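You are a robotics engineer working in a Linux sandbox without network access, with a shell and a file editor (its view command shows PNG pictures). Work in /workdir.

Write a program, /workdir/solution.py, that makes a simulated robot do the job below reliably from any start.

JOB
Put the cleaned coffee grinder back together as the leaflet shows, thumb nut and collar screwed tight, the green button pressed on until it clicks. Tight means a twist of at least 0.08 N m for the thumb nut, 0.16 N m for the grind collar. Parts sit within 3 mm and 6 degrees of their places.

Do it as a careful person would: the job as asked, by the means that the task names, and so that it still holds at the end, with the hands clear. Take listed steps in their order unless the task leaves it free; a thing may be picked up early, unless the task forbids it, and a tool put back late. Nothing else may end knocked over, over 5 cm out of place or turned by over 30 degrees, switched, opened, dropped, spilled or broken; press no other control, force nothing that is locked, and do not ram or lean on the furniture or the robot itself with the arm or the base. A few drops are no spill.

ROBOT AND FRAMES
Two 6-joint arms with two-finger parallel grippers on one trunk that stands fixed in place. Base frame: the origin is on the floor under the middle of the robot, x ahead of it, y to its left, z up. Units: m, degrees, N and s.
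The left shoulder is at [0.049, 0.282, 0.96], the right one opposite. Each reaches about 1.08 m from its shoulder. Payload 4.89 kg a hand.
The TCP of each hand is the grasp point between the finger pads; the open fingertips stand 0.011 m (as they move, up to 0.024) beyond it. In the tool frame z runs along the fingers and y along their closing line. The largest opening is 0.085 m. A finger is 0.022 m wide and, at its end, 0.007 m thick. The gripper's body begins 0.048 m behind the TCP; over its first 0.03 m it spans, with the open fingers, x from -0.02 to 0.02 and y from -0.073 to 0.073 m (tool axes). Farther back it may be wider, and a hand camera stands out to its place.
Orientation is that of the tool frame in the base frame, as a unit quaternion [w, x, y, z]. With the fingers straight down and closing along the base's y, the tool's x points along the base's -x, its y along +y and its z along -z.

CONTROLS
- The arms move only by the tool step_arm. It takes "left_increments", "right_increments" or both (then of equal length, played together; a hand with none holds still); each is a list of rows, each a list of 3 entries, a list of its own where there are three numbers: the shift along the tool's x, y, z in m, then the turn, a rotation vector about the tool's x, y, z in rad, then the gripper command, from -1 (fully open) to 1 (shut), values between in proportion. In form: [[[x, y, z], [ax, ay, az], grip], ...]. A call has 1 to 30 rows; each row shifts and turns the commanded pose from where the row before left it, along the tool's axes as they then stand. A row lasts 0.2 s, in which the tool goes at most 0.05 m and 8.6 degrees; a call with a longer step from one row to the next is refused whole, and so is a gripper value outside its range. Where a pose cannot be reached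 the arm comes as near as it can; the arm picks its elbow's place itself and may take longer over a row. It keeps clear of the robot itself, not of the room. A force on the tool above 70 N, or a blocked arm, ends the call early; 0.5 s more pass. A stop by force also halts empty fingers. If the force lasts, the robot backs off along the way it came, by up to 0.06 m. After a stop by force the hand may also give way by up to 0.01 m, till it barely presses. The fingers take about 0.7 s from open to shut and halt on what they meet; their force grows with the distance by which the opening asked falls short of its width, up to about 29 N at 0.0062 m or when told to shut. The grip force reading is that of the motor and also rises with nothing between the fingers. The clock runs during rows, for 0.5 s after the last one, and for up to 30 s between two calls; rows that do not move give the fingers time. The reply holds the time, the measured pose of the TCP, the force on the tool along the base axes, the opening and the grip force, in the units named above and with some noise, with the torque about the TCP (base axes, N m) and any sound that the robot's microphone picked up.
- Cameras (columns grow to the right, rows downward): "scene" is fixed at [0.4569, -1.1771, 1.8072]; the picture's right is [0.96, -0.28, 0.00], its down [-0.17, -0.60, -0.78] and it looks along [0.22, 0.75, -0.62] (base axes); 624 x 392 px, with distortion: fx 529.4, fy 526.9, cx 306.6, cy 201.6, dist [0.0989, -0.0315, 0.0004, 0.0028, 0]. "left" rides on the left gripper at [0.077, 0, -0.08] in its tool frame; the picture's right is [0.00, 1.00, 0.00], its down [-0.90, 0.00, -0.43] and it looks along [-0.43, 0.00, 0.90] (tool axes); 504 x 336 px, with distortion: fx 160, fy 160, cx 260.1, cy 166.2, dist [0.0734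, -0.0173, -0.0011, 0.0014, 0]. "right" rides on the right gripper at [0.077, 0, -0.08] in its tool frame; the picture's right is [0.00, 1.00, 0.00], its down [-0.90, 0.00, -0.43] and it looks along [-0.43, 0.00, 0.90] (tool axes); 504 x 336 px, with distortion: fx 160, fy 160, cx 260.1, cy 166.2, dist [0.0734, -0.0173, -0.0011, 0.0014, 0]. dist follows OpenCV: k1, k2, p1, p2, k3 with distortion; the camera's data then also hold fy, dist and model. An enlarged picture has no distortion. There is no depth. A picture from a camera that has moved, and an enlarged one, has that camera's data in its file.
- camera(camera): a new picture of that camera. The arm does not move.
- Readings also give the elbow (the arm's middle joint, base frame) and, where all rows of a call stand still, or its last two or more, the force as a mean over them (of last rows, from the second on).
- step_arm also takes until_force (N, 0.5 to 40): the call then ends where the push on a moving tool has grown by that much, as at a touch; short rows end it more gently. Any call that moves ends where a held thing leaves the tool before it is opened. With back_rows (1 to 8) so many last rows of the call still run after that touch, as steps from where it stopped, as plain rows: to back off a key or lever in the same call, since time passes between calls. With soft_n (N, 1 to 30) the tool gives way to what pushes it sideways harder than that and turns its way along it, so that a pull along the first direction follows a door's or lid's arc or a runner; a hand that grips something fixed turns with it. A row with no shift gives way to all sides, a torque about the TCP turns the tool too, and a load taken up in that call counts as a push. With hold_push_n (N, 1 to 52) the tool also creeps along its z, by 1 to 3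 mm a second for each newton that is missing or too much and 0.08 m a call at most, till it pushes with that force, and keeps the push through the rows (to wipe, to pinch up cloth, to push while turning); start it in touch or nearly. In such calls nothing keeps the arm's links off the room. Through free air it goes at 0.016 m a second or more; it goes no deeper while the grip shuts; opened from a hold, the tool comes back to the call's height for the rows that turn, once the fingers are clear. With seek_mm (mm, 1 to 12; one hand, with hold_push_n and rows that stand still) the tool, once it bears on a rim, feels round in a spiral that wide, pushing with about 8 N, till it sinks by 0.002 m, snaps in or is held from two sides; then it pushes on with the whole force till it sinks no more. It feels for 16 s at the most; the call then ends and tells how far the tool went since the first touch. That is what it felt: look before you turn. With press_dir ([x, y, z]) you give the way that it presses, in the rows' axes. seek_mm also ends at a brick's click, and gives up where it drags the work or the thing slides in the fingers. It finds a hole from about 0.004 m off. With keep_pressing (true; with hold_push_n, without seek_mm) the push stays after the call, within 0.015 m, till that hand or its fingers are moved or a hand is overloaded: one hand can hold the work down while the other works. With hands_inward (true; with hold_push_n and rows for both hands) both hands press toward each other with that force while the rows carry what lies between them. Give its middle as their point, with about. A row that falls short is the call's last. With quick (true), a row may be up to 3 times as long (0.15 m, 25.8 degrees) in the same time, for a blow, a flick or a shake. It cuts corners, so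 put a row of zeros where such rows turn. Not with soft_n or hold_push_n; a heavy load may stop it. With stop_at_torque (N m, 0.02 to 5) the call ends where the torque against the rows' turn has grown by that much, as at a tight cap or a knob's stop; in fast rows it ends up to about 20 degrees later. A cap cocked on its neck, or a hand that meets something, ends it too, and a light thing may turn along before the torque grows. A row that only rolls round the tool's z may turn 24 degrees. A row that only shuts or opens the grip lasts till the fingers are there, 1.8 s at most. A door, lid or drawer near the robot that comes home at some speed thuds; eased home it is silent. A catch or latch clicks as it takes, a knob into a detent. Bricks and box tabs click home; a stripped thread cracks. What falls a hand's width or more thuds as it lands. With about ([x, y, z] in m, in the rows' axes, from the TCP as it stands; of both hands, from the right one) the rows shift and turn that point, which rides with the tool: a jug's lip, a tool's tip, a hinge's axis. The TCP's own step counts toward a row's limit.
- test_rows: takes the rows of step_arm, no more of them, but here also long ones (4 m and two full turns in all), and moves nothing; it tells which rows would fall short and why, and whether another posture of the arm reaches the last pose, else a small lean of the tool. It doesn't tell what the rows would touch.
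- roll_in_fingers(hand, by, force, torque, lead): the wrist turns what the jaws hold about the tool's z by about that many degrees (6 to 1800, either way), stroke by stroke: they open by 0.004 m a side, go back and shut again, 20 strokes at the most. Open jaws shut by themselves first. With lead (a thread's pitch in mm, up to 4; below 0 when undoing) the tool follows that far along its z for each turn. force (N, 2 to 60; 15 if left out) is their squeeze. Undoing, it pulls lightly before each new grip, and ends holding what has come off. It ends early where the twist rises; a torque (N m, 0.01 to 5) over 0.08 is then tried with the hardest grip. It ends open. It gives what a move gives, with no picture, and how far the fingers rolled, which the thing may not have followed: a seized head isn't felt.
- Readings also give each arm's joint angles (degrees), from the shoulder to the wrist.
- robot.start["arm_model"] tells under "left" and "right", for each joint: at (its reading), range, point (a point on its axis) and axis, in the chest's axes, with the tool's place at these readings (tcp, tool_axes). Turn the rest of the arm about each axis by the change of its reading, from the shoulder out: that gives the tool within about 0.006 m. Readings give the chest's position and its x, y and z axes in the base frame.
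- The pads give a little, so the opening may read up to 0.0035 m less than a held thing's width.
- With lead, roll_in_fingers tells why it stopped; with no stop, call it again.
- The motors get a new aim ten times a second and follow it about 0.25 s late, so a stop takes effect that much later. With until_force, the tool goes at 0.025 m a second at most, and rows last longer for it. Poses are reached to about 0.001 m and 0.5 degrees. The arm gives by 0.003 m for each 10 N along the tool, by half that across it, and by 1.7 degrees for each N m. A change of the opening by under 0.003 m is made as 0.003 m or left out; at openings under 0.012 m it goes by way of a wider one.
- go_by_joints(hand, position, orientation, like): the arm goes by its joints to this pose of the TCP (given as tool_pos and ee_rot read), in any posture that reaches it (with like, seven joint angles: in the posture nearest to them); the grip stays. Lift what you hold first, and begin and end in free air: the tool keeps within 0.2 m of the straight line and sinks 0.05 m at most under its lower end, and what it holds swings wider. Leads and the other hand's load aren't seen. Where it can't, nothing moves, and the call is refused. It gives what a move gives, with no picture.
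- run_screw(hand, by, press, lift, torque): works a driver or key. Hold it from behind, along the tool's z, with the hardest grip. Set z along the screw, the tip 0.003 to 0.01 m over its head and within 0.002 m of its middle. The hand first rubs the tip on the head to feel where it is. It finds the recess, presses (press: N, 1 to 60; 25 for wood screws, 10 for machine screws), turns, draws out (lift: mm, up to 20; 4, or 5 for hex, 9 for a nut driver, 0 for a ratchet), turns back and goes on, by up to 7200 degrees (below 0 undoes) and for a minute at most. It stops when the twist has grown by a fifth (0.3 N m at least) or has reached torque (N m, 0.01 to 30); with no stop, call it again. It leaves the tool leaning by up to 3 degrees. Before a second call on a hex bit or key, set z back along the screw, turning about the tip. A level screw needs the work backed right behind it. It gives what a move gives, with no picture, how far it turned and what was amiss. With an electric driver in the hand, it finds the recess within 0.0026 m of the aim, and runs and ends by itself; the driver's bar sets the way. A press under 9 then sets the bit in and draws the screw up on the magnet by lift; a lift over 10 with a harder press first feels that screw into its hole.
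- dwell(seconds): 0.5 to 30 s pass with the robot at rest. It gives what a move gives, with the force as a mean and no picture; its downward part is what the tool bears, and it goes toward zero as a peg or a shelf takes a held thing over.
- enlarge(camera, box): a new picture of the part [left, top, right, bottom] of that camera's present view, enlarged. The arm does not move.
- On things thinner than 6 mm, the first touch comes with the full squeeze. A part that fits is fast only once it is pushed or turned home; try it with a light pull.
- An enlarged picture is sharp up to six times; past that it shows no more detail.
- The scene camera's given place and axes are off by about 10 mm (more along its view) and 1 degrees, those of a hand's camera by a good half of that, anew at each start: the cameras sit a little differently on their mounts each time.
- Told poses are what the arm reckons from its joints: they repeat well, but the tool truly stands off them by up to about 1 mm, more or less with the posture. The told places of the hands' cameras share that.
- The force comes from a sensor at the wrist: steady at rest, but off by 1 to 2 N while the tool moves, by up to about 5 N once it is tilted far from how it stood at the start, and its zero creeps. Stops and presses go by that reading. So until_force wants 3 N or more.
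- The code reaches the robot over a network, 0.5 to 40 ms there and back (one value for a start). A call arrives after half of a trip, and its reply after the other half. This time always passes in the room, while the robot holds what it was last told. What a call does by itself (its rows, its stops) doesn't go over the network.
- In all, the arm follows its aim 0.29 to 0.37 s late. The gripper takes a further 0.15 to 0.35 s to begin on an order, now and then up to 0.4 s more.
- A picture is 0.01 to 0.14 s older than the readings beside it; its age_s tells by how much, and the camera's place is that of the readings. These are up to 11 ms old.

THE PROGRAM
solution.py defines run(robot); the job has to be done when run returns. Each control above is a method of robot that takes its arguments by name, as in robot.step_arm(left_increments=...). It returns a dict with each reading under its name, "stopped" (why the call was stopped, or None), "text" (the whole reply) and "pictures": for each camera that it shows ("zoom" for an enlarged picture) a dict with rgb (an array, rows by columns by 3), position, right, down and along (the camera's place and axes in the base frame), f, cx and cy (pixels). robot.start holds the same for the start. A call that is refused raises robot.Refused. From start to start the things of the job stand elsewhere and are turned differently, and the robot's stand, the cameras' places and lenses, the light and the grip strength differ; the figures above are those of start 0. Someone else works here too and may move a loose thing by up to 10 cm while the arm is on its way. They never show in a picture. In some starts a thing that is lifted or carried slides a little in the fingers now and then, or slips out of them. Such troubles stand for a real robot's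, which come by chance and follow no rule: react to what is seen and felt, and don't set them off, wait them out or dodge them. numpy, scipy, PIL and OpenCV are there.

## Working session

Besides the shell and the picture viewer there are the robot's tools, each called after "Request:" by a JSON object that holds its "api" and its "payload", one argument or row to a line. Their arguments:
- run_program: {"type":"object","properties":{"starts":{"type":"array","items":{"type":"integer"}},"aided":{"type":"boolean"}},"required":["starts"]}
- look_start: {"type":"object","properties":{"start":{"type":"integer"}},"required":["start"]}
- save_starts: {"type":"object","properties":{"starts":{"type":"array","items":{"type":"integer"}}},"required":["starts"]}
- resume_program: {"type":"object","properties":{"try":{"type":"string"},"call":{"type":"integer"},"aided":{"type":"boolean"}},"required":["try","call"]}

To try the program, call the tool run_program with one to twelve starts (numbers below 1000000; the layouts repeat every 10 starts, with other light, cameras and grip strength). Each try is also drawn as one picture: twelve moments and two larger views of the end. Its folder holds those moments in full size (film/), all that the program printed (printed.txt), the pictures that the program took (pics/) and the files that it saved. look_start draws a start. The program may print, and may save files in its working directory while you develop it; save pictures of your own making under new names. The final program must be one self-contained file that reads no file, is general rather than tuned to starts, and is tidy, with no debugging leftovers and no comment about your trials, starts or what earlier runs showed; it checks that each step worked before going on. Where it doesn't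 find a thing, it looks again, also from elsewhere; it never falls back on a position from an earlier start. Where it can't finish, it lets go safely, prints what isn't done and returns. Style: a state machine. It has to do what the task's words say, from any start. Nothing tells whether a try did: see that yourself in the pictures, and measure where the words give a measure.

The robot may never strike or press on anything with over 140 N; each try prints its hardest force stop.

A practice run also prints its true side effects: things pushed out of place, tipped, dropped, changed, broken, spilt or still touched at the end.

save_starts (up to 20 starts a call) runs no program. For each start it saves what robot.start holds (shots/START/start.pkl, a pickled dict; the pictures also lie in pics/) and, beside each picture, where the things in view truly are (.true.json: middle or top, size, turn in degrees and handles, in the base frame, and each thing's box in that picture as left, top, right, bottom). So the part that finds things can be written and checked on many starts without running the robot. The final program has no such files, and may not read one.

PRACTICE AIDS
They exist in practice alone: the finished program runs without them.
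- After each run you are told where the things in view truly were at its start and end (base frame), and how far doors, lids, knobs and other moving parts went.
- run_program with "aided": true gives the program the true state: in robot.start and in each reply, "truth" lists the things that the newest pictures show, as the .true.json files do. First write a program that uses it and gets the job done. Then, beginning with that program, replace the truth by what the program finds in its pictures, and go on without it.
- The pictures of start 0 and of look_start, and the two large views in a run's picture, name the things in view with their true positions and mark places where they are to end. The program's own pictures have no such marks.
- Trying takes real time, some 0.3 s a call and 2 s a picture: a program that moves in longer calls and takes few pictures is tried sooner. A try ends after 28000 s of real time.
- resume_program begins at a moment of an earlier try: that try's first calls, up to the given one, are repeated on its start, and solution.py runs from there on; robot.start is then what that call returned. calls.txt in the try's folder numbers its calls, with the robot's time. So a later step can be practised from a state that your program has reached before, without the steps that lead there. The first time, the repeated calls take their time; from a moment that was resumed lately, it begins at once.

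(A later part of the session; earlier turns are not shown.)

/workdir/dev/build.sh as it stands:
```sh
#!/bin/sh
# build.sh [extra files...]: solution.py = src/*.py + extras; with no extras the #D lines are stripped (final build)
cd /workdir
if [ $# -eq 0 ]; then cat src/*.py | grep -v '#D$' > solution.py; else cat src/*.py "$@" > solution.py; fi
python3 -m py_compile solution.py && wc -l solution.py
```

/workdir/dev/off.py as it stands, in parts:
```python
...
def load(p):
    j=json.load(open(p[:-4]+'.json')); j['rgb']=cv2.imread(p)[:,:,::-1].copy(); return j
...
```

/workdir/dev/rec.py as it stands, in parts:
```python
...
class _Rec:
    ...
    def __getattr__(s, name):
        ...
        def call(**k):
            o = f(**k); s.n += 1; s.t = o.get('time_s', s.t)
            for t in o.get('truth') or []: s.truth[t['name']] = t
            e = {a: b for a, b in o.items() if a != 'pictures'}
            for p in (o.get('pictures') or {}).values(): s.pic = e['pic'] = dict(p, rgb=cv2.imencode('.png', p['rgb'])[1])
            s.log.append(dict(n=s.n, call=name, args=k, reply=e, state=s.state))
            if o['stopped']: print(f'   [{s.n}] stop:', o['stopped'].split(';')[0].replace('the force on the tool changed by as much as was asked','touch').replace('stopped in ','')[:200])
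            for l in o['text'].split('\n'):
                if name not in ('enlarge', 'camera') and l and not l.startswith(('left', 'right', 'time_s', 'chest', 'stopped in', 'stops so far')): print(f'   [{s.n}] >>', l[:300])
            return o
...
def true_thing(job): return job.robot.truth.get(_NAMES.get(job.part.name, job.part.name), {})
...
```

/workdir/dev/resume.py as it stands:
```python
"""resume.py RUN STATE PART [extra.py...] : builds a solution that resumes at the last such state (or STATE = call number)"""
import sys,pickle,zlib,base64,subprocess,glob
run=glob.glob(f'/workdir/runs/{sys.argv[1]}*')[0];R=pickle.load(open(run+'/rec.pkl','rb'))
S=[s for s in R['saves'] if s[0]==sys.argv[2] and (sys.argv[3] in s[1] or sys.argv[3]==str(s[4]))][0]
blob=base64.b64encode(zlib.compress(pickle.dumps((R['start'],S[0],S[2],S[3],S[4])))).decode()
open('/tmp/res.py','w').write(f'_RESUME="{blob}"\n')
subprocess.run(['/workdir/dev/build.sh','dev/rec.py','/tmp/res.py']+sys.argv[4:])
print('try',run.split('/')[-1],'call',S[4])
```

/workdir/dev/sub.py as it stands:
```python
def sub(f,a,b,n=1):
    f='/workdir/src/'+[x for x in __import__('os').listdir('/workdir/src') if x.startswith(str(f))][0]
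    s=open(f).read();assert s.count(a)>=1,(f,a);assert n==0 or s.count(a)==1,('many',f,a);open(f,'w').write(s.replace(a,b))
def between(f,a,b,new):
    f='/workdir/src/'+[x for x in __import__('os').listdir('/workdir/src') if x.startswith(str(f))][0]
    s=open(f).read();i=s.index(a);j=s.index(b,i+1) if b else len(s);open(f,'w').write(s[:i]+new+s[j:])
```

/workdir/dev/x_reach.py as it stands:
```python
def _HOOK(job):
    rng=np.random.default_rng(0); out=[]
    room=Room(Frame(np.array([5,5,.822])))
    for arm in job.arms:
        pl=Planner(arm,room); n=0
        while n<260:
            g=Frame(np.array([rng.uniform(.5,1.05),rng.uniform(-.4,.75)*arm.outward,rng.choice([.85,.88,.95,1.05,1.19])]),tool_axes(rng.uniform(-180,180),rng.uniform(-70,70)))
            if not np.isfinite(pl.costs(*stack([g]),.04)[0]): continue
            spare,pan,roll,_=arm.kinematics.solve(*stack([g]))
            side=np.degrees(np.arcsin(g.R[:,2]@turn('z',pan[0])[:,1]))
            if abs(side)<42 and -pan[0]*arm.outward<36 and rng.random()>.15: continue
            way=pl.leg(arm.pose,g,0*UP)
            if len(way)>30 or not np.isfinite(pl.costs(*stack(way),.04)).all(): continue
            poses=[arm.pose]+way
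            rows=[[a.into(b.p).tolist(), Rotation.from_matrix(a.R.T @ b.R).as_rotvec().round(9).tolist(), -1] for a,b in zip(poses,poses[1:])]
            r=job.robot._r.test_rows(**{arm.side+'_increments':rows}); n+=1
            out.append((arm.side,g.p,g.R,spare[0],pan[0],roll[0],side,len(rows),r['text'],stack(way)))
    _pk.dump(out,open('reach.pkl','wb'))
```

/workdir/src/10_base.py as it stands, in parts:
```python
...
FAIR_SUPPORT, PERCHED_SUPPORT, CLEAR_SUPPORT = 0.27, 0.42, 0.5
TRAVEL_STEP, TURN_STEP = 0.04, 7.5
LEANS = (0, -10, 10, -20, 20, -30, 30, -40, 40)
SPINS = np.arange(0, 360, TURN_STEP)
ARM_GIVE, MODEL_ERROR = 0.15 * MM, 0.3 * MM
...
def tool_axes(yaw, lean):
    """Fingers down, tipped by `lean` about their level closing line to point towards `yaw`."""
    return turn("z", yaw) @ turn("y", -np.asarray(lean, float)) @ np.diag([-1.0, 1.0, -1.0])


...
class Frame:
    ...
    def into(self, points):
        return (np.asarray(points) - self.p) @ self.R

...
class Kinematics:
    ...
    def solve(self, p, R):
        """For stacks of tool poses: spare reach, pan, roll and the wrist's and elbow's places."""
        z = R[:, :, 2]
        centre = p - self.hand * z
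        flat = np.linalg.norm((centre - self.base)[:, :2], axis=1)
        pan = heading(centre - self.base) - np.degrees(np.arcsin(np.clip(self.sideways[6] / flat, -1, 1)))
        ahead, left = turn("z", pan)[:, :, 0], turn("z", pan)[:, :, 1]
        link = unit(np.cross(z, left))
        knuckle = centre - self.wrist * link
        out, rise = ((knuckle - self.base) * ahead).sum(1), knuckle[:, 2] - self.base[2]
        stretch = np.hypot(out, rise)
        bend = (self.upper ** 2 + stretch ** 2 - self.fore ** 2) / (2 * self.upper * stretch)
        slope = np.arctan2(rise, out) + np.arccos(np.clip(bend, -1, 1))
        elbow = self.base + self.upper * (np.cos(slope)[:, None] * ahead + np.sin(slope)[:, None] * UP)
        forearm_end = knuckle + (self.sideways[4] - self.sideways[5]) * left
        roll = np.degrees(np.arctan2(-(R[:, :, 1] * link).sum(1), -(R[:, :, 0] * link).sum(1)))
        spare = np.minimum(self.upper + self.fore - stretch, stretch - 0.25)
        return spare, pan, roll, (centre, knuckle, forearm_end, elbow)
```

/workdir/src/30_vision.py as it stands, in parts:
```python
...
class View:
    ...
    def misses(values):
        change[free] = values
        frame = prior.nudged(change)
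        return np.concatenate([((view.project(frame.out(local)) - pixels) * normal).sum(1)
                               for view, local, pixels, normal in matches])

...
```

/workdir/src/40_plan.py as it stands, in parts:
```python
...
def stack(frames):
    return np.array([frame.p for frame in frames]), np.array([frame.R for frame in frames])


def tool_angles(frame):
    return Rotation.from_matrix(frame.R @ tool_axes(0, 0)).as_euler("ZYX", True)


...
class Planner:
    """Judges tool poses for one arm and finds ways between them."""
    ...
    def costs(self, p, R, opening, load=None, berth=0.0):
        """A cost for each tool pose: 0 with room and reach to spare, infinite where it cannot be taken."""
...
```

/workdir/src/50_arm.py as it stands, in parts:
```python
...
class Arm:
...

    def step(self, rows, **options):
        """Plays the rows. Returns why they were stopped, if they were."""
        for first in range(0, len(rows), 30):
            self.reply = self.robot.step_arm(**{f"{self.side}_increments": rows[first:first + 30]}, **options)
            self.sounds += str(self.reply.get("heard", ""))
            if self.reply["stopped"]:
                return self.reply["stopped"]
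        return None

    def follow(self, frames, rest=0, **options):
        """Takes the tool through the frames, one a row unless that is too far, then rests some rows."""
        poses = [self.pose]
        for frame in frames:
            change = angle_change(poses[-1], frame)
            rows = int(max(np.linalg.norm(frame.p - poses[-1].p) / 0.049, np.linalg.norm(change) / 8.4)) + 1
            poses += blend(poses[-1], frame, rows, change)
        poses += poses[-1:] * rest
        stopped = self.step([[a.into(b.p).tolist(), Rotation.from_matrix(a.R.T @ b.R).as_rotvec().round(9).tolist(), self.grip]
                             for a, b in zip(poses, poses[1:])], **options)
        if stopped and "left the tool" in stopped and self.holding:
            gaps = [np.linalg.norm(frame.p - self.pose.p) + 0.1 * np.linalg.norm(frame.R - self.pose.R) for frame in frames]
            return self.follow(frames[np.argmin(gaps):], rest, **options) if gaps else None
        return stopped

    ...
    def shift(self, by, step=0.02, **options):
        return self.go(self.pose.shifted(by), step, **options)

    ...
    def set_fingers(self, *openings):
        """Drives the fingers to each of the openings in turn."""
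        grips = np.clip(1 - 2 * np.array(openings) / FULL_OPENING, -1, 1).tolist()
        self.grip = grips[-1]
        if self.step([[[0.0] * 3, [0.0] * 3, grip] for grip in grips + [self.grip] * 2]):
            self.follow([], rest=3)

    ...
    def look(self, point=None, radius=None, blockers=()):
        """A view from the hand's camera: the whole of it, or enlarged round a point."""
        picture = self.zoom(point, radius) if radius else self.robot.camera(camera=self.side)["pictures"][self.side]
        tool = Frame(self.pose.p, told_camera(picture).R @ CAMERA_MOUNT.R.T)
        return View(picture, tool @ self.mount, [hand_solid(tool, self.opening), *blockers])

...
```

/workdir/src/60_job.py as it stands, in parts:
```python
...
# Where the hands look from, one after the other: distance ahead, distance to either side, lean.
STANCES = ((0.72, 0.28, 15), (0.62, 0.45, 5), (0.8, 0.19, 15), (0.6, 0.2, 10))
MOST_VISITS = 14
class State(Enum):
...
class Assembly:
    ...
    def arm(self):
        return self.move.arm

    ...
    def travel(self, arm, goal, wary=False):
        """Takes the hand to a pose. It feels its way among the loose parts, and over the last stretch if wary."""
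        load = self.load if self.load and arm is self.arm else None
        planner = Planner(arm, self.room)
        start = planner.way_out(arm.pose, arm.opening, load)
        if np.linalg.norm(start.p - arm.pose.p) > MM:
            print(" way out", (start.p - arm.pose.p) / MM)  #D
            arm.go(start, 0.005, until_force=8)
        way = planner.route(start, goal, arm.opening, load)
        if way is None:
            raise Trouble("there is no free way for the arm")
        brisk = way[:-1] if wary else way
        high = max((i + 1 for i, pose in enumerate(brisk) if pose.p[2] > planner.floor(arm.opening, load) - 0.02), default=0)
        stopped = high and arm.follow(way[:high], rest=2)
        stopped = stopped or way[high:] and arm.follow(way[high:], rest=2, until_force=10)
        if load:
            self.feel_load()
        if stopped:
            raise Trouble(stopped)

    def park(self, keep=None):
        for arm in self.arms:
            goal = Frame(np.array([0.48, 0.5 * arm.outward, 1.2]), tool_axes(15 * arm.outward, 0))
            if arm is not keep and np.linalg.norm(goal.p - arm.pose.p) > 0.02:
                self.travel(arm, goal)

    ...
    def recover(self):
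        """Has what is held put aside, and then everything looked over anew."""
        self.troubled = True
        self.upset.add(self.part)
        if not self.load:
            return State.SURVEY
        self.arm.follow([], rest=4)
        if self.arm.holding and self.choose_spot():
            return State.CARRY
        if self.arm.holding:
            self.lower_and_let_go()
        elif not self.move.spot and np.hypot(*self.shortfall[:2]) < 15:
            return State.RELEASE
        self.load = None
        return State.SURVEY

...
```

```bash
cd /workdir && cat runs/056_start112/log.txt; dev/py <<'E'
O=pickle.load(open('/workdir/runs/056_start112/reach.pkl','rb'))
print(Counter(o[8][:60] for o in O).most_common(3))
for o in sorted(O,key=lambda o:abs(o[4])):
    if 'short by' in o[8]:
        import re
        print(o[0][0],o[1],tool_angles(Frame(o[1],o[2])).round()[:2],'spare %.3f pan %.0f roll %.0f side %.0f n %d'%o[3:8],re.findall(r'\(row [^)]*\)?',o[8])[:1])
E
```

```text
[('every row is in reach', 427), ('left hand would fall short: row 9, 10, 11, 12, 13, 14, 15, 1', 4), ('right hand would fall short: row 13, 14, 15, 16, 17, 18, 19,', 4)]
r [ 0.89 -0.5   1.19] [-81. -68.] spare 0.059 pan 0 roll -67 side -66 n 15 ["(row 14: the arm would meet the robot's body; short by 0.031 m and 6.0 degrees; no clear posture reaches the last pose from here; it does with the tool turned by [11.0, -2.0, 10.0] degrees about the base axes)"]
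l [0.85 0.52 0.88] [-94.  62.] spare 0.145 pan 2 roll -103 side 61 n 17 ["(row 17: the arm would meet the robot's body; short by 0.024 m and 4.0 degrees; no clear posture reaches the last pose from here; it does with the tool turned by [1.0, 7.0, 13.0] degrees about the base axes)"]
r [ 0.93 -0.56  0.95] [-85. -64.] spare 0.061 pan -4 roll -72 side -63 n 18 ["(row 17: the arm would meet the robot's body; short by 0.022 m and 3.0 degrees; no clear posture reaches the last pose from here; it does with the tool turned by [11.0, -4.0, 10.0] degrees about the base axes)"]
r [ 0.89 -0.41  0.88] [-79. -63.] spare 0.105 pan 6 roll -79 side -62 n 16 ["(row 15: the arm would meet the robot's body; short by 0.015 m and 2.0 degrees; no clear posture reaches the last pose from here; it does with the tool turned by [10.0, 7.0, -9.0] degrees about the base axes)"]
l [0.81 0.61 1.05] [-97.  64.] spare 0.176 pan 8 roll -123 side 60 n 16 ["(row 15: the arm would meet the robot's body; short by 0.013 m and 3.0 degrees; no clear posture reaches the last pose from here; it does with the tool turned by [10.0, -6.0, -9.0] degrees about the base axes)"]
r [ 0.95 -0.66  0.88] [-86. -62.] spare 0.039 pan -10 roll -61 side -58 n 20 ["(row 20: the arm would meet the robot's body; short by 0.025 m and 3.0 degrees; no clear posture reaches the last pose from here; it does with the tool turned by [11.0, -4.0, 9.0] degrees about the base axes)"]
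l [0.51 0.42 0.85] [-107.   65.] spare 0.069 pan -10 roll -105 side 64 n 17 ["(row 17: the arm would meet the robot's body; short by 0.027 m and 7.0 degrees; no clear posture reaches the last pose from here; it does with the tool turned by [2.0, 6.0, 14.0] degrees about the base axes)"]
r [ 0.94 -0.3   0.88] [-72. -60.] spare 0.056 pan 13 roll -79 side -60 n 16 ["(row 16: the arm would meet the robot's body; short by 0.03 m and 5.0 degrees; no clear posture reaches the last pose from here; it does with the tool turned by [12.0, -2.0, 9.0] degrees about the base axes)"]
r [ 0.68 -0.37  0.95] [106.  70.] spare 0.259 pan 13 roll 100 side -69 n 17 ["(row 17: the arm would meet the robot's body; short by 0.025 m and 7.0 degrees; no clear posture reaches the last pose from here; it does with the tool turned by [-11.0, 1.0, -10.0] degrees about the base axes)"]
l [0.63 0.31 0.85] [-107.   65.] spare 0.237 pan -19 roll -85 side 65 n 17 ["(row 17: the arm would meet the robot's body; short by 0.006 m and 2.0 degrees; no clear posture reaches the last pose from here; it does with the tool turned by [2.0, 6.0, 14.0] degrees about the base axes)"]
l [ 0.68 -0.    1.05] [165.  47.] spare 0.283 pan -27 roll -172 side 9 n 27 ['(row 20: the arm would meet the other arm; short by 0.006 m and 3.0 degrees; another posture of the arm reaches the last pose)']
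l [ 0.57 -0.1   1.05] [-64.   2.] spare 0.105 pan -35 roll -28 side 1 n 9 ['(row 9: the arm would meet the other arm; short by 0.016 m and 3.0 degrees; no clear posture reaches the last pose from here; it does with the tool turned by [-7.0, 13.0, 1.0] degrees about the base axes)']
r [ 0.6  -0.07  1.05] [-68. -47.] spare 0.162 pan 36 roll -110 side -45 n 12 ['(row 10: the arm would meet the other arm; short by 0.004 m and 1.0 degrees; another posture of the arm reaches the last pose)']
l [ 0.68 -0.02  1.19] [ 10. -64.] spare 0.207 pan -37 roll 26 side 42 n 9 ['(row 9: the arm would meet the other arm; short by 0.031 m and 7.0 degrees; no clear posture reaches the last pose from here; it does with the tool turned by [-6.0, -1.0, -13.0] degrees about the base axes)']
l [ 0.5  -0.21  0.95] [-158.  -24.] spare 0.089 pan -38 roll -122 side -21 n 22 ['(row 21: the arm would meet the other arm; short by 0.017 m and 6.0 degrees; no clear posture reaches the last pose from here; it does with the tool turned by [-5.0, -13.0, 4.0] degrees about the base axes)']
l [0.55 0.06 1.05] [ 74. -43.] spare 0.164 pan -38 roll 119 side 39 n 12 ['(row 10: the arm would meet the other arm; short by 0.019 m and 7.0 degrees; no clear posture reaches the last pose from here; it does with the tool turned by [-14.0, 4.0, 0.0] degrees about the base axes)']
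r [0.76 0.22 1.05] [-163.   51.] spare 0.094 pan 39 roll 166 side -16 n 28 ['(row 16: the arm would meet the other arm; short by 0.009 m and 4.0 degrees; another posture of the arm reaches the last pose)']
r [0.57 0.12 1.05] [-3. -9.] spare 0.131 pan 39 roll -42 side -6 n 9 ['(row 8: the arm would meet the other arm; short by 0.007 m and 0.0 degrees; no clear posture reaches the last pose from here; it does with the tool turned by [1.0, 15.0, 0.0] degrees about the base axes)']
l [ 0.59 -0.06  1.19] [ 74. -25.] spare 0.010 pan -39 roll 116 side 23 n 11 ['(row 9: the arm would meet the other arm; short by 0.016 m and 4.0 degrees; no clear posture reaches the last pose from here; it does with the tool turned by [-26.0, -13.0, -9.0] degrees about the base axes)']
l [ 0.64 -0.18  1.19] [-20. -31.] spare 0.086 pan -40 roll 17 side 10 n 10 ['(row 9: the arm would meet the other arm; short by 0.039 m and 4.0 degrees; no clear posture reaches the last pose from here; it does with the tool turned by [-12.0, 4.0, -8.0] degrees about the base axes)']
l [ 0.58 -0.2   1.05] [124.   7.] spare 0.072 pan -40 roll 164 side -2 n 17 ['(row 13: the arm would meet the other arm; short by 0.005 m and 2.0 degrees; no clear posture reaches the last pose from here; it does with the tool turned by [-8.0, 12.0, -2.0] degrees about the base axes)']
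r [0.56 0.38 1.19] [-79.  47.] spare 0.014 pan 40 roll -129 side 39 n 14 ['(row 13: the arm would meet the other arm; short by 0.007 m and 1.0 degrees; no clear posture reaches the last pose from here; it does with the tool turned by [29.0, 6.0, 0.0] degrees about the base axes)']
l [ 0.59 -0.13  0.95] [ 41. -14.] spare 0.130 pan -40 roll 81 side 14 n 11 ['(row 8: the arm would meet the other arm; short by 0.019 m and 2.0 degrees; no clear posture reaches the last pose from here; it does with the tool turned by [-15.0, 1.0, -3.0] degrees about the base axes)']
r [0.54 0.04 0.95] [-80. -26.] spare 0.159 pan 40 roll -123 side -22 n 12 ['(row 9: the arm would meet the other arm; short by 0.019 m and 5.0 degrees; no clear posture reaches the last pose from here; it does with the tool turned by [-2.0, 13.0, -7.0] degrees about the base axes)']
l [ 0.7  -0.13  0.88] [-161.   39.] spare 0.141 pan -40 roll -128 side 32 n 23 ['(row 15: the arm would meet the other arm; short by 0.021 m and 7.0 degrees; another posture of the arm reaches the last pose)']
l [ 0.53 -0.17  1.19] [-5.  2.] spare 0.016 pan -41 roll 36 side -1 n 9 ['(row 8: the arm would meet the other arm; short by 0.037 m and 1.0 degrees; no clear posture reaches the last pose from here; it does with the tool turned by [-15.0, 1.0, 1.0] degrees about the base axes)']
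l [ 0.66 -0.3   0.88] [-50. -27.] spare 0.087 pan -41 roll -8 side -4 n 16 ['(row 9: the arm would meet the other arm; short by 0.032 m and 3.0 degrees; another posture of the arm reaches the last pose)']
l [ 0.62 -0.16  1.19] [-15. -37.] spare 0.122 pan -41 roll 21 side 16 n 10 ['(row 8: the arm would meet the other arm; short by 0.005 m and 1.0 degrees; no clear posture reaches the last pose from here; it does with the tool turned by [-11.0, 3.0, -9.0] degrees about the base axes)']
l [0.6  0.04 0.95] [ 57. -58.] spare 0.206 pan -41 roll 106 side 57 n 11 ['(row 9: the arm would meet the other arm; short by 0.027 m and 6.0 degrees; another posture of the arm reaches the last pose)']
l [ 0.54 -0.13  1.05] [-129.    8.] spare 0.109 pan -41 roll -88 side 8 n 18 ['(row 13: the arm would meet the other arm; short by 0.007 m and 3.0 degrees; no clear posture reaches the last pose from here; it does with the tool turned by [-30.0, -3.0, -3.0] degrees about the base axes)']
r [0.52 0.22 0.95] [150. -10.] spare 0.097 pan 41 roll 109 side 10 n 21 ['(row 15: the arm would meet the other arm; short by 0.011 m and 4.0 degrees; no clear posture reaches the last pose from here; it does with the tool turned by [13.0, -7.0, -3.0] degrees about the base axes)']
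l [ 0.55 -0.26  0.95] [-169.  -15.] spare 0.023 pan -41 roll -128 side -12 n 23 ['(row 15: the arm would meet the other arm; short by 0.01 m and 3.0 degrees; another posture of the arm reaches the last pose)']
r [0.68 0.14 1.19] [-179.   52.] spare 0.123 pan 42 roll 152 side -31 n 26 ['(row 16: the arm would meet the other arm; short by 0.004 m and 2.0 degrees; no clear posture reaches the last pose from here; it does with the tool turned by [6.0, 11.0, 8.0] degrees about the base axes)']
l [ 0.55 -0.    0.95] [-174.   53.] spare 0.196 pan -42 roll -146 side 36 n 25 ['(row 14: the arm would meet the other arm; short by 0.011 m and 6.0 degrees; another posture of the arm reaches the last pose)']
l [ 0.63 -0.28  1.19] [-46. -55.] spare 0.120 pan -42 roll -2 side -3 n 13 ['(row 9: the arm would meet the other arm; short by 0.022 m and 3.0 degrees; no clear posture reaches the last pose from here; it does with the tool turned by [-12.0, 12.0, -24.0] degrees about the base axes)']
l [ 0.62 -0.3   1.05] [-58. -25.] spare 0.057 pan -42 roll -15 side -7 n 14 ['(row 8: the arm would meet the other arm; short by 0.019 m and 2.0 degrees; no clear posture reaches the last pose from here; it does with the tool turned by [-13.0, -8.0, 0.0] degrees about the base axes)']
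r [0.73 0.09 1.19] [-44. -56.] spare 0.012 pan 42 roll -83 side -55 n 10 ['(row 7: the arm would meet the other arm; short by 0.003 m and 1.0 degrees; no clear posture reaches the last pose from here; it does with the tool turned by [23.0, 7.0, 18.0] degrees about the base axes)']
r [0.54 0.05 0.95] [143.  26.] spare 0.227 pan 42 roll 103 side -25 n 20 ['(row 15: the arm would meet the other arm; short by 0.016 m and 6.0 degrees; no clear posture reaches the last pose from here; it does with the tool turned by [11.0, -8.0, 7.0] degrees about the base axes)']
l [ 0.58 -0.06  0.88] [174.  63.] spare 0.236 pan -42 roll -162 side 32 n 27 ['(row 13: the arm would meet the other arm; short by 0.007 m and 3.0 degrees; another posture of the arm reaches the last pose)']
l [ 0.52 -0.16  0.88] [-19.  -3.] spare 0.183 pan -42 roll 23 side 1 n 13 ['(row 8: the arm would meet the other arm; short by 0.003 m and 0.0 degrees; another posture of the arm reaches the last pose)']
l [ 0.57 -0.14  1.05] [177.  24.] spare 0.173 pan -42 roll -143 side 15 n 25 ['(row 15: the arm would meet the other arm; short by 0.006 m and 3.0 degrees; no clear posture reaches the last pose from here; it does with the tool turned by [-1.0, -30.0, 0.0] degrees about the base axes)']
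l [ 0.58 -0.26  0.95] [-152.   -5.] spare 0.031 pan -42 roll -110 side -4 n 21 ['(row 13: the arm would meet the other arm; short by 0.024 m and 7.0 degrees; another posture of the arm reaches the last pose)']
r [0.75 0.11 0.95] [142.  61.] spare 0.077 pan 42 roll 110 side -60 n 21 ["(row 21: the arm would meet the robot's body; short by 0.019 m and 6.0 degrees; no clear posture reaches the last pose from here; it does with the tool turned by [6.0, -4.0, 13.0] degrees about the base axes)"]
l [ 0.53 -0.18  0.95] [37. -2.] spare 0.128 pan -42 roll 80 side 2 n 12 ['(row 8: the arm would meet the other arm; short by 0.036 m and 3.0 degrees; no clear posture reaches the last pose from here; it does with the tool turned by [-15.0, 2.0, 0.0] degrees about the base axes)']
l [ 0.51 -0.31  1.19] [85. 33.] spare 0.054 pan -43 roll 133 side -25 n 13 ['(row 10: the arm would meet the other arm; short by 0.014 m and 3.0 degrees; no clear posture reaches the last pose from here)']
l [ 0.59 -0.3   0.88] [-55. -36.] spare 0.157 pan -43 roll -10 side -7 n 15 ['(row 8: the arm would meet the other arm; short by 0.031 m and 3.0 degrees; another posture of the arm reaches the last pose)']
l [ 0.51 -0.25  1.19] [112.  26.] spare 0.093 pan -43 roll 157 side -11 n 16 ['(row 13: the arm would meet the other arm; short by 0.019 m and 5.0 degrees; no clear posture reaches the last pose from here; it does with the tool turned by [-27.0, 10.0, -9.0] degrees about the base axes)']
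r [0.53 0.12 1.19] [-35. -14.] spare 0.063 pan 43 roll -78 side -13 n 7 ['(row 6: the arm would meet the other arm; short by 0.021 m and 3.0 degrees; no clear posture reaches the last pose from here; it does with the tool turned by [15.0, 3.0, 3.0] degrees about the base axes)']
l [ 0.51 -0.03  0.95] [-90.  40.] spare 0.123 pan -43 roll -39 side 28 n 14 ['(row 10: the arm would meet the other arm; short by 0.006 m and 2.0 degrees; no clear posture reaches the last pose from here; it does with the tool turned by [0.0, 12.0, 10.0] degrees about the base axes)']
r [0.73 0.21 1.05] [168.  44.] spare 0.046 pan 44 roll 133 side -35 n 24 ['(row 15: the arm would meet the other arm; short by 0.009 m and 3.0 degrees; another posture of the arm reaches the last pose)']
l [ 0.5  -0.29  1.05] [-101.  -22.] spare 0.092 pan -44 roll -56 side -18 n 14 ['(row 8: the arm would meet the other arm; short by 0.028 m and 6.0 degrees; no clear posture reaches the last pose from here; it does with the tool turned by [-29.0, 6.0, 0.0] degrees about the base axes)']
r [0.74 0.36 0.88] [-149.   45.] spare 0.022 pan 44 roll 171 side -9 n 29 ['(row 13: the arm would meet the other arm; short by 0.022 m and 7.0 degrees; another posture of the arm reaches the last pose)']
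l [ 0.63 -0.17  1.19] [167.  60.] spare 0.169 pan -44 roll -163 side 27 n 27 ['(row 13: the arm would meet the other arm; short by 0.006 m and 3.0 degrees; no clear posture reaches the last pose from here; it does with the tool turned by [-14.0, 3.0, -26.0] degrees about the base axes)']
r [0.53 0.21 0.95] [18. -4.] spare 0.120 pan 44 roll -27 side -2 n 12 ['(row 8: the arm would meet the other arm; short by 0.038 m and 1.0 degrees; no clear posture reaches the last pose from here; it does with the tool turned by [14.0, 5.0, 1.0] degrees about the base axes)']
l [ 0.55 -0.21  0.85] [109. -19.] spare 0.035 pan -45 roll 155 side 8 n 15 ['(row 7: the arm would meet the other arm; short by 0.009 m and 2.0 degrees; another posture of the arm reaches the last pose)']
l [ 0.64 -0.12  0.95] [ 56. -47.] spare 0.068 pan -45 roll 106 side 46 n 12 ['(row 7: the arm would meet the other arm; short by 0.028 m and 5.0 degrees; another posture of the arm reaches the last pose)']
r [0.56 0.21 0.88] [ -2. -15.] spare 0.144 pan 45 roll -47 side -11 n 13 ['(row 8: the arm would meet the other arm; short by 0.031 m and 1.0 degrees; another posture of the arm reaches the last pose)']
r [0.58 0.2  1.05] [-179.   25.] spare 0.118 pan 46 roll 138 side -17 n 25 ['(row 15: the arm would meet the other arm; short by 0.009 m and 4.0 degrees; no clear posture reaches the last pose from here; it does with the tool turned by [1.0, -30.0, 0.0] degrees about the base axes)']
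r [ 0.53 -0.03  1.05] [112.  61.] spare 0.151 pan 46 roll 48 side -53 n 18 ['(row 14: the arm would meet the other arm; short by 0.013 m and 7.0 degrees; no clear posture reaches the last pose from here; it does with the tool turned by [3.0, -7.0, 13.0] degrees about the base axes)']
l [ 0.54 -0.12  1.19] [ 13. -29.] spare 0.121 pan -46 roll 55 side 24 n 8 ['(row 7: the arm would meet the other arm; short by 0.029 m and 3.0 degrees; no clear posture reaches the last pose from here; it does with the tool turned by [-26.0, -6.0, -14.0] degrees about the base axes)']
l [ 0.63 -0.14  0.85] [-137.   40.] spare 0.117 pan -46 roll -92 side 40 n 20 ['(row 12: the arm would meet the other arm; short by 0.022 m and 6.0 degrees; another posture of the arm reaches the last pose)']
r [0.68 0.3  0.95] [-162.   40.] spare 0.080 pan 46 roll 158 side -17 n 27 ['(row 13: the arm would meet the other arm; short by 0.012 m and 4.0 degrees; another posture of the arm reaches the last pose)']
l [ 0.63 -0.25  0.85] [-12. -35.] spare 0.143 pan -46 roll 29 side 19 n 15 ['(row 8: the arm would meet the other arm; short by 0.028 m and 2.0 degrees; another posture of the arm reaches the last pose)']
r [0.66 0.28 0.85] [-27. -23.] spare 0.016 pan 47 roll -72 side -22 n 16 ['(row 9: the arm would meet the other arm; short by 0.037 m and 2.0 degrees; another posture of the arm reaches the last pose)']
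r [0.69 0.19 0.88] [169.  59.] spare 0.126 pan 47 roll 140 side -46 n 24 ['(row 13: the arm would meet the other arm; short by 0.023 m and 7.0 degrees; another posture of the arm reaches the last pose)']
l [ 0.59 -0.31  0.88] [-163.    7.] spare 0.023 pan -47 roll -117 side 6 n 22 ['(row 11: the arm would meet the other arm; short by 0.027 m and 7.0 degrees; another posture of the arm reaches the last pose)']
r [0.56 0.29 0.88] [-3. -7.] spare 0.059 pan 47 roll -51 side -5 n 15 ['(row 8: the arm would meet the other arm; short by 0.027 m and 0.0 degrees; another posture of the arm reaches the last pose)']
l [ 0.56 -0.36  1.19] [-55. -47.] spare 0.072 pan -48 roll -5 side -5 n 14 ['(row 8: the arm would meet the other arm; short by 0.029 m and 4.0 degrees; no clear posture reaches the last pose from here)']
r [0.6  0.2  1.05] [  6. -44.] spare 0.170 pan 48 roll -32 side -27 n 11 ['(row 7: the arm would meet the other arm; short by 0.021 m and 2.0 degrees; no clear posture reaches the last pose from here; it does with the tool turned by [2.0, -15.0, 0.0] degrees about the base axes)']
l [ 0.56 -0.01  1.19] [-130.   64.] spare 0.119 pan -48 roll -72 side 63 n 20 ['(row 14: the arm would meet the other arm; short by 0.01 m and 7.0 degrees; no clear posture reaches the last pose from here)']
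r [0.52 0.21 0.88] [-161.   29.] spare 0.224 pan 49 roll 154 side -14 n 27 ['(row 12: the arm would meet the other arm; short by 0.006 m and 2.0 degrees; another posture of the arm reaches the last pose)']
r [0.66 0.18 0.95] [-40. -52.] spare 0.061 pan 49 roll -87 side -52 n 13 ['(row 7: the arm would meet the other arm; short by 0.02 m and 3.0 degrees; another posture of the arm reaches the last pose)']
l [0.52 0.04 0.95] [-132.   69.] spare 0.283 pan -49 roll -70 side 68 n 20 ['(row 12: the arm would meet the other arm; short by 0.005 m and 2.0 degrees; another posture of the arm reaches the last pose)']
l [ 0.55 -0.23  0.85] [-135.   18.] spare 0.095 pan -49 roll -86 side 18 n 19 ['(row 10: the arm would meet the other arm; short by 0.028 m and 7.0 degrees; another posture of the arm reaches the last pose)']
l [ 0.5  -0.17  0.88] [174.  29.] spare 0.254 pan -49 roll -141 side 19 n 26 ['(row 12: the arm would meet the other arm; short by 0.012 m and 5.0 degrees; another posture of the arm reaches the last pose)']
l [ 0.56 -0.21  0.85] [ 55. -26.] spare 0.083 pan -49 roll 106 side 25 n 14 ['(row 7: the arm would meet the other arm; short by 0.018 m and 2.0 degrees; another posture of the arm reaches the last pose)']
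r [0.59 0.21 0.95] [177.  43.] spare 0.174 pan 50 roll 137 side -33 n 25 ['(row 13: the arm would meet the other arm; short by 0.019 m and 7.0 degrees; another posture of the arm reaches the last pose)']
l [ 0.63 -0.38  0.95] [149.  44.] spare 0.067 pan -50 roll -166 side 13 n 29 ['(row 11: the arm would meet the other arm; short by 0.012 m and 4.0 degrees; another posture of the arm reaches the last pose)']
l [ 0.62 -0.34  0.88] [161.  38.] spare 0.087 pan -50 roll -154 side 19 n 27 ['(row 11: the arm would meet the other arm; short by 0.02 m and 7.0 degrees; another posture of the arm reaches the last pose)']
l [ 0.55 -0.36  0.95] [-38. -33.] spare 0.099 pan -51 roll 11 side 7 n 16 ['(row 7: the arm would meet the other arm; short by 0.022 m and 2.0 degrees; another posture of the arm reaches the last pose)']
r [0.5  0.27 0.95] [ 13. -21.] spare 0.135 pan 52 roll -37 side -13 n 13 ['(row 7: the arm would meet the other arm; short by 0.032 m and 2.0 degrees; another posture of the arm reaches the last pose)']
l [ 0.52 -0.37  0.85] [-44. -47.] spare 0.156 pan -53 roll 6 side 7 n 17 ['(row 9: the arm would meet the other arm; short by 0.019 m and 2.0 degrees; another posture of the arm reaches the last pose)']
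l [ 0.52 -0.27  1.19] [ -7. -31.] spare 0.055 pan -53 roll 42 side 22 n 12 ['(row 7: the arm would meet the other arm; short by 0.014 m and 1.0 degrees; no clear posture reaches the last pose from here)']
l [ 0.58 -0.38  0.95] [-24. -37.] spare 0.061 pan -53 roll 25 side 17 n 16 ['(row 7: the arm would meet the other arm; short by 0.039 m and 3.0 degrees; another posture of the arm reaches the last pose)']
l [ 0.54 -0.24  0.85] [ 26. -38.] spare 0.120 pan -55 roll 78 side 38 n 14 ['(row 7: the arm would meet the other arm; short by 0.025 m and 2.0 degrees; another posture of the arm reaches the last pose)']
r [0.54 0.34 1.05] [ 10. -32.] spare 0.056 pan 55 roll -40 side -22 n 14 ['(row 7: the arm would meet the other arm; short by 0.011 m and 1.0 degrees; no clear posture reaches the last pose from here; it does with the tool turned by [21.0, -18.0, 11.0] degrees about the base axes)']
r [0.66 0.33 0.95] [-13. -64.] spare 0.013 pan 56 roll -48 side -57 n 15 ['(row 7: the arm would meet the other arm; short by 0.04 m and 4.0 degrees; no clear posture reaches the last pose from here; it does with the tool turned by [14.0, 19.0, 19.0] degrees about the base axes)']
l [ 0.52 -0.16  0.85] [-128.   57.] spare 0.100 pan -56 roll -59 side 53 n 19 ['(row 9: the arm would meet the other arm; short by 0.009 m and 2.0 degrees; another posture of the arm reaches the last pose)']
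r [0.52 0.18 1.05] [-50. -60.] spare 0.047 pan 58 roll -122 side -56 n 11 ['(row 7: the arm would meet the other arm; short by 0.024 m and 5.0 degrees; no clear posture reaches the last pose from here)']
l [ 0.56 -0.31  0.85] [-148.   48.] spare 0.028 pan -59 roll -89 side 48 n 21 ['(row 9: the arm would meet the other arm; short by 0.029 m and 7.0 degrees; another posture of the arm reaches the last pose)']
r [0.5  0.37 0.95] [-166.   44.] spare 0.105 pan 60 roll 144 side -30 n 27 ['(row 10: the arm would meet the other arm; short by 0.019 m and 6.0 degrees; another posture of the arm reaches the last pose)']
r [0.53 0.34 0.85] [-173.   60.] spare 0.117 pan 60 roll 146 side -44 n 27 ['(row 10: the arm would meet the other arm; short by 0.016 m and 5.0 degrees; another posture of the arm reaches the last pose)']
r [0.53 0.38 1.05] [ -7. -61.] spare 0.031 pan 64 roll -55 side -56 n 15 ['(row 8: the arm would meet the other arm; short by 0.034 m and 4.0 degrees; another posture of the arm reaches the last pose)']
```

```bash
cd /workdir && python3 - <<'E'
import sys; sys.path.insert(0,'dev')
from sub import *
sub(10,'''        spare = np.minimum(self.upper + self.fore - stretch, stretch - 0.25)
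''','''        folded = np.abs((z * left).sum(1)) - np.sin(np.radians(MOST_FOLD))
        spare = np.min([self.upper + self.fore - stretch, stretch - 0.25, -folded / 2], 0)
''')
sub(10,'''TRAVEL_STEP, TURN_STEP = 0.04, 7.5
''','''TRAVEL_STEP, TURN_STEP = 0.04, 7.5
MOST_FOLD = 53  # of the wrist to either side; beyond it the camera meets the arm
''')
sub(50,'''        stopped = self.step([[a.into(b.p).tolist(), Rotation.from_matrix(a.R.T @ b.R).as_rotvec().round(9).tolist(), self.grip]
                             for a, b in zip(poses, poses[1:])], **options)
''','''        stopped = self.step(self.rows(poses), **options)
''')
sub(50,'''    def step(self, rows, **options):''','''    def rows(self, poses):
        return [[a.into(b.p).tolist(), Rotation.from_matrix(a.R.T @ b.R).as_rotvec().round(9).tolist(), self.grip]
                for a, b in zip(poses, poses[1:])]

    def reaches(self, way):
        """Whether the robot's own test finds the way within reach and clear of the other arm."""
        rows = self.rows([self.pose, *reversed(way[::-(len(way) // 30 + 1)])])
        return "fall short" not in self.robot.test_rows(**{f"{self.side}_increments": rows})["text"]

    def step(self, rows, **options):''')
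sub(60,'''        if way is None:
''','''        if way is None or not arm.reaches(way):
''')
sub(60,'(0.8, 0.19, 15)','(0.75, 0.19, 15)')
sub(60,'''        self.upset.add(self.part)
        if not self.load:''','''        self.upset.add(self.part)
        if self.move:
            self.room.misses[self.move.grip] += 1
        if not self.load:''')
E
sed -i 's/^    rng=np.random.default_rng(0); out=\[\]/    job.load=None; job.arm.follow([],rest=2); job.park(); rng=np.random.default_rng(0); out=[]/' dev/x_reach.py
python3 dev/resume.py 050_start112 recover 514 dev/x_reach.py
```

```text
2274 solution.py
try 050_start112 call 514
```

Request:
{"api": "resume_program", "payload": {
  "try": "050_start112",
  "call": 514,
  "aided": true
}}

```text
start 112: the program ran to its end; ended at 1145 s after 523 calls; force stops 0; side effects: grinder lid is still touched; picture: runs/057_start112/film.png
truly, at the start (base frame, m): grinder body middle [0.82, -0.048, 0.917], turned -95.0 degrees; paddle wheel middle [0.73, 0.1, 0.828], turned 35.0 degrees; cone burr middle [0.805, 0.069, 0.831], turned -111.0 degrees; ring burr middle [0.876, 0.087, 0.835], turned -9.0 degrees; gasket middle [0.994, 0.012, 0.827], turned -77.0 degrees; bean hopper middle [0.711, -0.205, 0.864], turned -74.0 degrees; finger guard middle [0.746, 0.324, 0.849], turned -161.0 degrees; hopper lid middle [0.642, -0.528, 0.836], turned 164.0 degrees; grounds cup middle [1.001, 0.223, 0.857], turned -166.0 degrees; thumb nut middle [0.753, -0.358, 0.829], turned 104.0 degrees; grind collar middle [0.825, 0.236, 0.847], turned 112.0 degrees; start button middle [0.901, 0.177, 0.829], turned 84.0 degrees
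truly, at the end (base frame, m): grinder body middle [0.82, -0.048, 0.917], turned -95.0 degrees; bean hopper middle [0.859, -0.052, 1.054], turned -68.0 degrees; hopper lid middle [0.49, -0.504, 1.175], turned -72.0 degrees; grounds cup middle [0.775, -0.045, 0.871], turned -170.0 degrees; grind collar middle [0.86, -0.052, 0.997], turned 116.0 degrees; start button middle [0.735, -0.093, 0.844], turned 87.0 degrees
last  calls 517 time 1127.7 cpu 4
```

```bash
cd /workdir && cat runs/057_start112/log.txt; dev/py <<'E'
O=pickle.load(open('/workdir/runs/057_start112/reach.pkl','rb'))
print(Counter(o[8][:60] for o in O).most_common(1))
import re
for o in [o for o in sorted(O,key=lambda o:abs(o[4])) if 'short by' in o[8]][:22]:
        m=re.findall(r'\(row (\d+): ([^;]*)',o[8])[0];k=int(m[0])-1
        print(o[0][0],o[1],'pan %.0f roll %.0f side %.0f n %d'%o[4:8],m,o[9][0][k])
E
```

```text
   [516] >> every row is in reach
[('every row is in reach', 520)]
```

```bash
cd /workdir && cat > dev/x_lid.py <<'E'
def _HOOK(job):
    global MOST_LEAN
    arm=job.arm; arm.follow([],rest=2); print('holding',arm.holding)
    if arm.holding:
        MOST_LEAN=95
        for z,lean,yaw in itertools.product((.92,.94,.96,.98,1.0),(85,78),(0,10,20)):
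            g=Frame(np.array([.70,-.3,z]),tool_axes(yaw,lean))
            c=Planner(arm,job.room).costs(*stack([g]),arm.opening,job.load)[0]
            if c<5: break
        else: return print('none')
        print(z,lean,yaw,c)
        job.travel(arm,g)
        arm.set_fingers(.06)
        if arm.shift(np.array([-.05,0,.15]),.02,until_force=8): return
        job.load=None; job.park()
        MOST_LEAN=70
        arm.look(); print(true_thing(job))
    job.load=None; job.run(State.RECOVER)
E
python3 dev/resume.py 050_start112 recover 514 dev/x_lid.py
```

```text
2274 solution.py
try 050_start112 call 514
```

Request:
{"api": "resume_program", "payload": {
  "try": "050_start112",
  "call": 514,
  "aided": true
}}

```text
start 112: the program ran to its end; ended at 1212 s after 57 calls; force stops 0; side effects: none; picture: runs/058_start112/film.png
truly, at the start (base frame, m): grinder body middle [0.82, -0.048, 0.917], turned -95.0 degrees; paddle wheel middle [0.73, 0.1, 0.828], turned 35.0 degrees; cone burr middle [0.805, 0.069, 0.831], turned -111.0 degrees; ring burr middle [0.876, 0.087, 0.835], turned -9.0 degrees; gasket middle [0.994, 0.012, 0.827], turned -77.0 degrees; bean hopper middle [0.711, -0.205, 0.864], turned -74.0 degrees; finger guard middle [0.746, 0.324, 0.849], turned -161.0 degrees; hopper lid middle [0.642, -0.528, 0.836], turned 164.0 degrees; grounds cup middle [1.001, 0.223, 0.857], turned -166.0 degrees; thumb nut middle [0.753, -0.358, 0.829], turned 104.0 degrees; grind collar middle [0.825, 0.236, 0.847], turned 112.0 degrees; start button middle [0.901, 0.177, 0.829], turned 84.0 degrees
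truly, at the end (base frame, m): grinder body middle [0.82, -0.048, 0.917], turned -95.0 degrees; bean hopper middle [0.859, -0.052, 1.054], turned -68.0 degrees; hopper lid middle [0.859, -0.053, 1.104], turned -58.0 degrees; grounds cup middle [0.775, -0.045, 0.871], turned -170.0 degrees; grind collar middle [0.86, -0.052, 0.997], turned 116.0 degrees; start button middle [0.735, -0.093, 0.844], turned 87.0 degrees
truly, parts that move: top guest drawer slides from 0 (shut) to 306 (open) mm: 0 at the start, 0 to 0 on the way, 0 at the end; top plan drawer slides from 0 (shut) to 306 (open) mm: 0 at the start, 0 to 0 on the way, 0 at the end; third guest drawer slides from 0 (shut) to 306 (open) mm: 0 at the start, 0 to 0 on the way, 0 at the end; third plan drawer slides from 0 (shut) to 306 (open) mm: 0 at the start, 0 to 0 on the way, 0 at the end
last finish:hopper lid calls 571 time 1211.7 cpu 9
```

```bash
cd /workdir && sed -i "s/if name not in ('enlarge', 'camera') and l and not l.startswith(('left',/if name not in ('enlarge', 'camera') and l and ('short' in l or not l.startswith(('every row', 'left',/; s/'stopped in', 'stops so far')): print/'stopped in', 'stops so far'))): print/" dev/rec.py && grep -v "every row" runs/058_start112/log.txt | cut -c1-220 | head -80
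```

```text
holding True
0.94 78 0 2.15525180597555
{'name': 'hopper lid', 'centre': [0.743, -0.292, 0.836], 'size': [0.112, 0.112, 0.029], 'yaw': -60.0, 'tilt': 0, 'foot_top_z': [0.822, 0.851]}
[522] recover [522] survey grinder scores [np.float64(0.42), np.float64(0.38), np.float64(0.35), np.float64(0.33)] 0.4 [  8. -12.   0.]
grinder [858.26 -52.16 821.98] 174.883062281666
[530] search  seen hopper lid [0.18 0.09] 0.81
missing []
 lies hopper lid 0/0:1.06 180/0:0.40 159/-75:0.30 159/-64:0.28
 truly [0.08 0.52 0.48] 0
 lies hopper lid 0/0:1.07 159/111:0.38 159/-110:0.32 180/0:0.31
 truly [-0.2   0.68  0.48] 0
[549] plan ==== hopper lid right [-150.   20.    0.] 21 -20 1.36 None
 seen hopper lid [-0.01  0.34] 0.86
[554] grasp  width 0.0216 32.4 [-0.75  0.16  0.35] [ 0.38 -0.07 -0.11]
[559] align  grinder [ 0.48  1.01 -0.04] 0.11 0.94
 in hand [-0.26  0.1  -0.15] 0.0 0.81
[565] seat    [566] stop: row 16 (right hand): touch
 down [0.3  0.71 0.09] [-0.9  0.4  0.7]
[566] release [568] check  sits [0.32 0.75 0.12] 0.0 0.94 True
    truth xy [0.71 1.58] z [268. 297.] tilt 0 yaw 37 body [0.82, -0.048] -95.0
The grinder is put together.
```

```bash
cd /workdir && sed -i 's/\[.70,-.3,z\]/[.73,-.3,z]/; s/        arm.set_fingers(.06)/        arm.shift(-.06*UP,.004,until_force=3); arm.set_fingers(.04)\n        if arm.shift(np.array([-.13,0,0.01]),.01,until_force=8): return/' dev/x_lid.py && python3 dev/resume.py 050_start112 recover 514 dev/x_lid.py
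```

```text
2275 solution.py
try 050_start112 call 514
```

Request:
{"api": "resume_program", "payload": {
  "try": "050_start112",
  "call": 514,
  "aided": true
}}

```text
start 112: the program ran to its end; ended at 1196 s after 53 calls; force stops 0; side effects: none; picture: runs/059_start112/film.png
truly, at the start (base frame, m): grinder body middle [0.82, -0.048, 0.917], turned -95.0 degrees; paddle wheel middle [0.73, 0.1, 0.828], turned 35.0 degrees; cone burr middle [0.805, 0.069, 0.831], turned -111.0 degrees; ring burr middle [0.876, 0.087, 0.835], turned -9.0 degrees; gasket middle [0.994, 0.012, 0.827], turned -77.0 degrees; bean hopper middle [0.711, -0.205, 0.864], turned -74.0 degrees; finger guard middle [0.746, 0.324, 0.849], turned -161.0 degrees; hopper lid middle [0.642, -0.528, 0.836], turned 164.0 degrees; grounds cup middle [1.001, 0.223, 0.857], turned -166.0 degrees; thumb nut middle [0.753, -0.358, 0.829], turned 104.0 degrees; grind collar middle [0.825, 0.236, 0.847], turned 112.0 degrees; start button middle [0.901, 0.177, 0.829], turned 84.0 degrees
truly, at the end (base frame, m): grinder body middle [0.82, -0.048, 0.917], turned -95.0 degrees; bean hopper middle [0.859, -0.052, 1.054], turned -68.0 degrees; hopper lid middle [0.86, -0.052, 1.104], turned 166.0 degrees; grounds cup middle [0.775, -0.045, 0.871], turned -170.0 degrees; grind collar middle [0.86, -0.052, 0.997], turned 116.0 degrees; start button middle [0.735, -0.093, 0.844], turned 87.0 degrees
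truly, parts that move: top guest drawer slides from 0 (shut) to 306 (open) mm: 0 at the start, 0 to 0 on the way, 0 at the end; third guest drawer slides from 0 (shut) to 306 (open) mm: 0 at the start, 0 to 0 on the way, 0 at the end; top plan drawer slides from 0 (shut) to 306 (open) mm: 0 at the start, 0 to 0 on the way, 0 at the end
last finish:hopper lid calls 567 time 1196.2 cpu 8
```

```bash
cd /workdir && cut -c1-220 runs/059_start112/log.txt | head -80
```

```text
holding False
[515] recover [515] survey grinder scores [np.float64(0.41), np.float64(0.38), np.float64(0.35), np.float64(0.33)] 0.4 [  8. -12.   0.]
grinder [858.46 -52.49 822.09] 174.89612301295017
[525] search  seen hopper lid [ 0.17 -0.07] 0.85
missing []
[534] next_part [534] inspect  lies hopper lid 0/0:1.16 180/0:0.45 159/71:0.31 159/80:0.27
 truly [-0.46  0.25  0.59] 0
 lies hopper lid 0/0:1.13 159/-43:0.43 159/-44:0.43 180/0:0.22
 truly [-0.29  0.41  0.59] 0
[544] plan ==== hopper lid right [-150.   20.    0.] 21 -20 1.37 None
[544] approach  seen hopper lid [0.12 0.73] 0.86
[550] grasp  width 0.0216 32.0 [-0.57  0.64  0.69] [ 0.74  0.11 -0.23]
[553] carry [555] align  grinder [0.57 1.44 0.  ] 0.01 0.93
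 in hand [-0.3   0.07 -0.  ] 0.0 0.8
[561] seat    [562] stop: row 16 (right hand): touch
 down [ 0.18  0.01 -0.1 ] [0.  0.5 0.4]
[562] release [564] check  sits [ 0.2   0.15 -0.11] 0.0 0.95 True
    truth xy [-0.2  0.5] z [268. 297.] tilt 0 yaw -99 body [0.82, -0.048] -95.0
[565] next_part [565] finish The grinder is put together.
```

Request:
{"api": "resume_program", "payload": {
  "try": "050_start112",
  "call": 514,
  "aided": true
}}

```text
start 112: the program ran to its end; ended at 1322 s after 97 calls; force stops 0; side effects: none; picture: runs/060_start112/film.png
truly, at the start (base frame, m): grinder body middle [0.82, -0.048, 0.917], turned -95.0 degrees; paddle wheel middle [0.73, 0.1, 0.828], turned 35.0 degrees; cone burr middle [0.805, 0.069, 0.831], turned -111.0 degrees; ring burr middle [0.876, 0.087, 0.835], turned -9.0 degrees; gasket middle [0.994, 0.012, 0.827], turned -77.0 degrees; bean hopper middle [0.711, -0.205, 0.864], turned -74.0 degrees; finger guard middle [0.746, 0.324, 0.849], turned -161.0 degrees; hopper lid middle [0.642, -0.528, 0.836], turned 164.0 degrees; grounds cup middle [1.001, 0.223, 0.857], turned -166.0 degrees; thumb nut middle [0.753, -0.358, 0.829], turned 104.0 degrees; grind collar middle [0.825, 0.236, 0.847], turned 112.0 degrees; start button middle [0.901, 0.177, 0.829], turned 84.0 degrees
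truly, at the end (base frame, m): grinder body middle [0.82, -0.048, 0.917], turned -95.0 degrees; bean hopper middle [0.859, -0.052, 1.054], turned -68.0 degrees; hopper lid middle [0.859, -0.052, 1.104], turned -145.0 degrees; grounds cup middle [0.775, -0.045, 0.871], turned -170.0 degrees; grind collar middle [0.86, -0.052, 0.997], turned 116.0 degrees; start button middle [0.735, -0.093, 0.844], turned 87.0 degrees
truly, parts that move: top guest drawer slides from 0 (shut) to 306 (open) mm: 0 at the start, 0 to 0 on the way, 0 at the end; top plan drawer slides from 0 (shut) to 306 (open) mm: 0 at the start, 0 to 0 on the way, 0 at the end; third guest drawer slides from 0 (shut) to 306 (open) mm: 0 at the start, 0 to 0 on the way, 0 at the end; third plan drawer slides from 0 (shut) to 306 (open) mm: 0 at the start, 0 to 0 on the way, 0 at the end; top workshop drawer slides from 0 (shut) to 306 (open) mm: 0 at the start, 0 to 0 on the way, 0 at the end; third workshop drawer slides from 0 (shut) to 306 (open) mm: 0 at the start, 0 to 0 on the way, 0 at the end
last finish:hopper lid calls 611 time 1322.4 cpu 35
```

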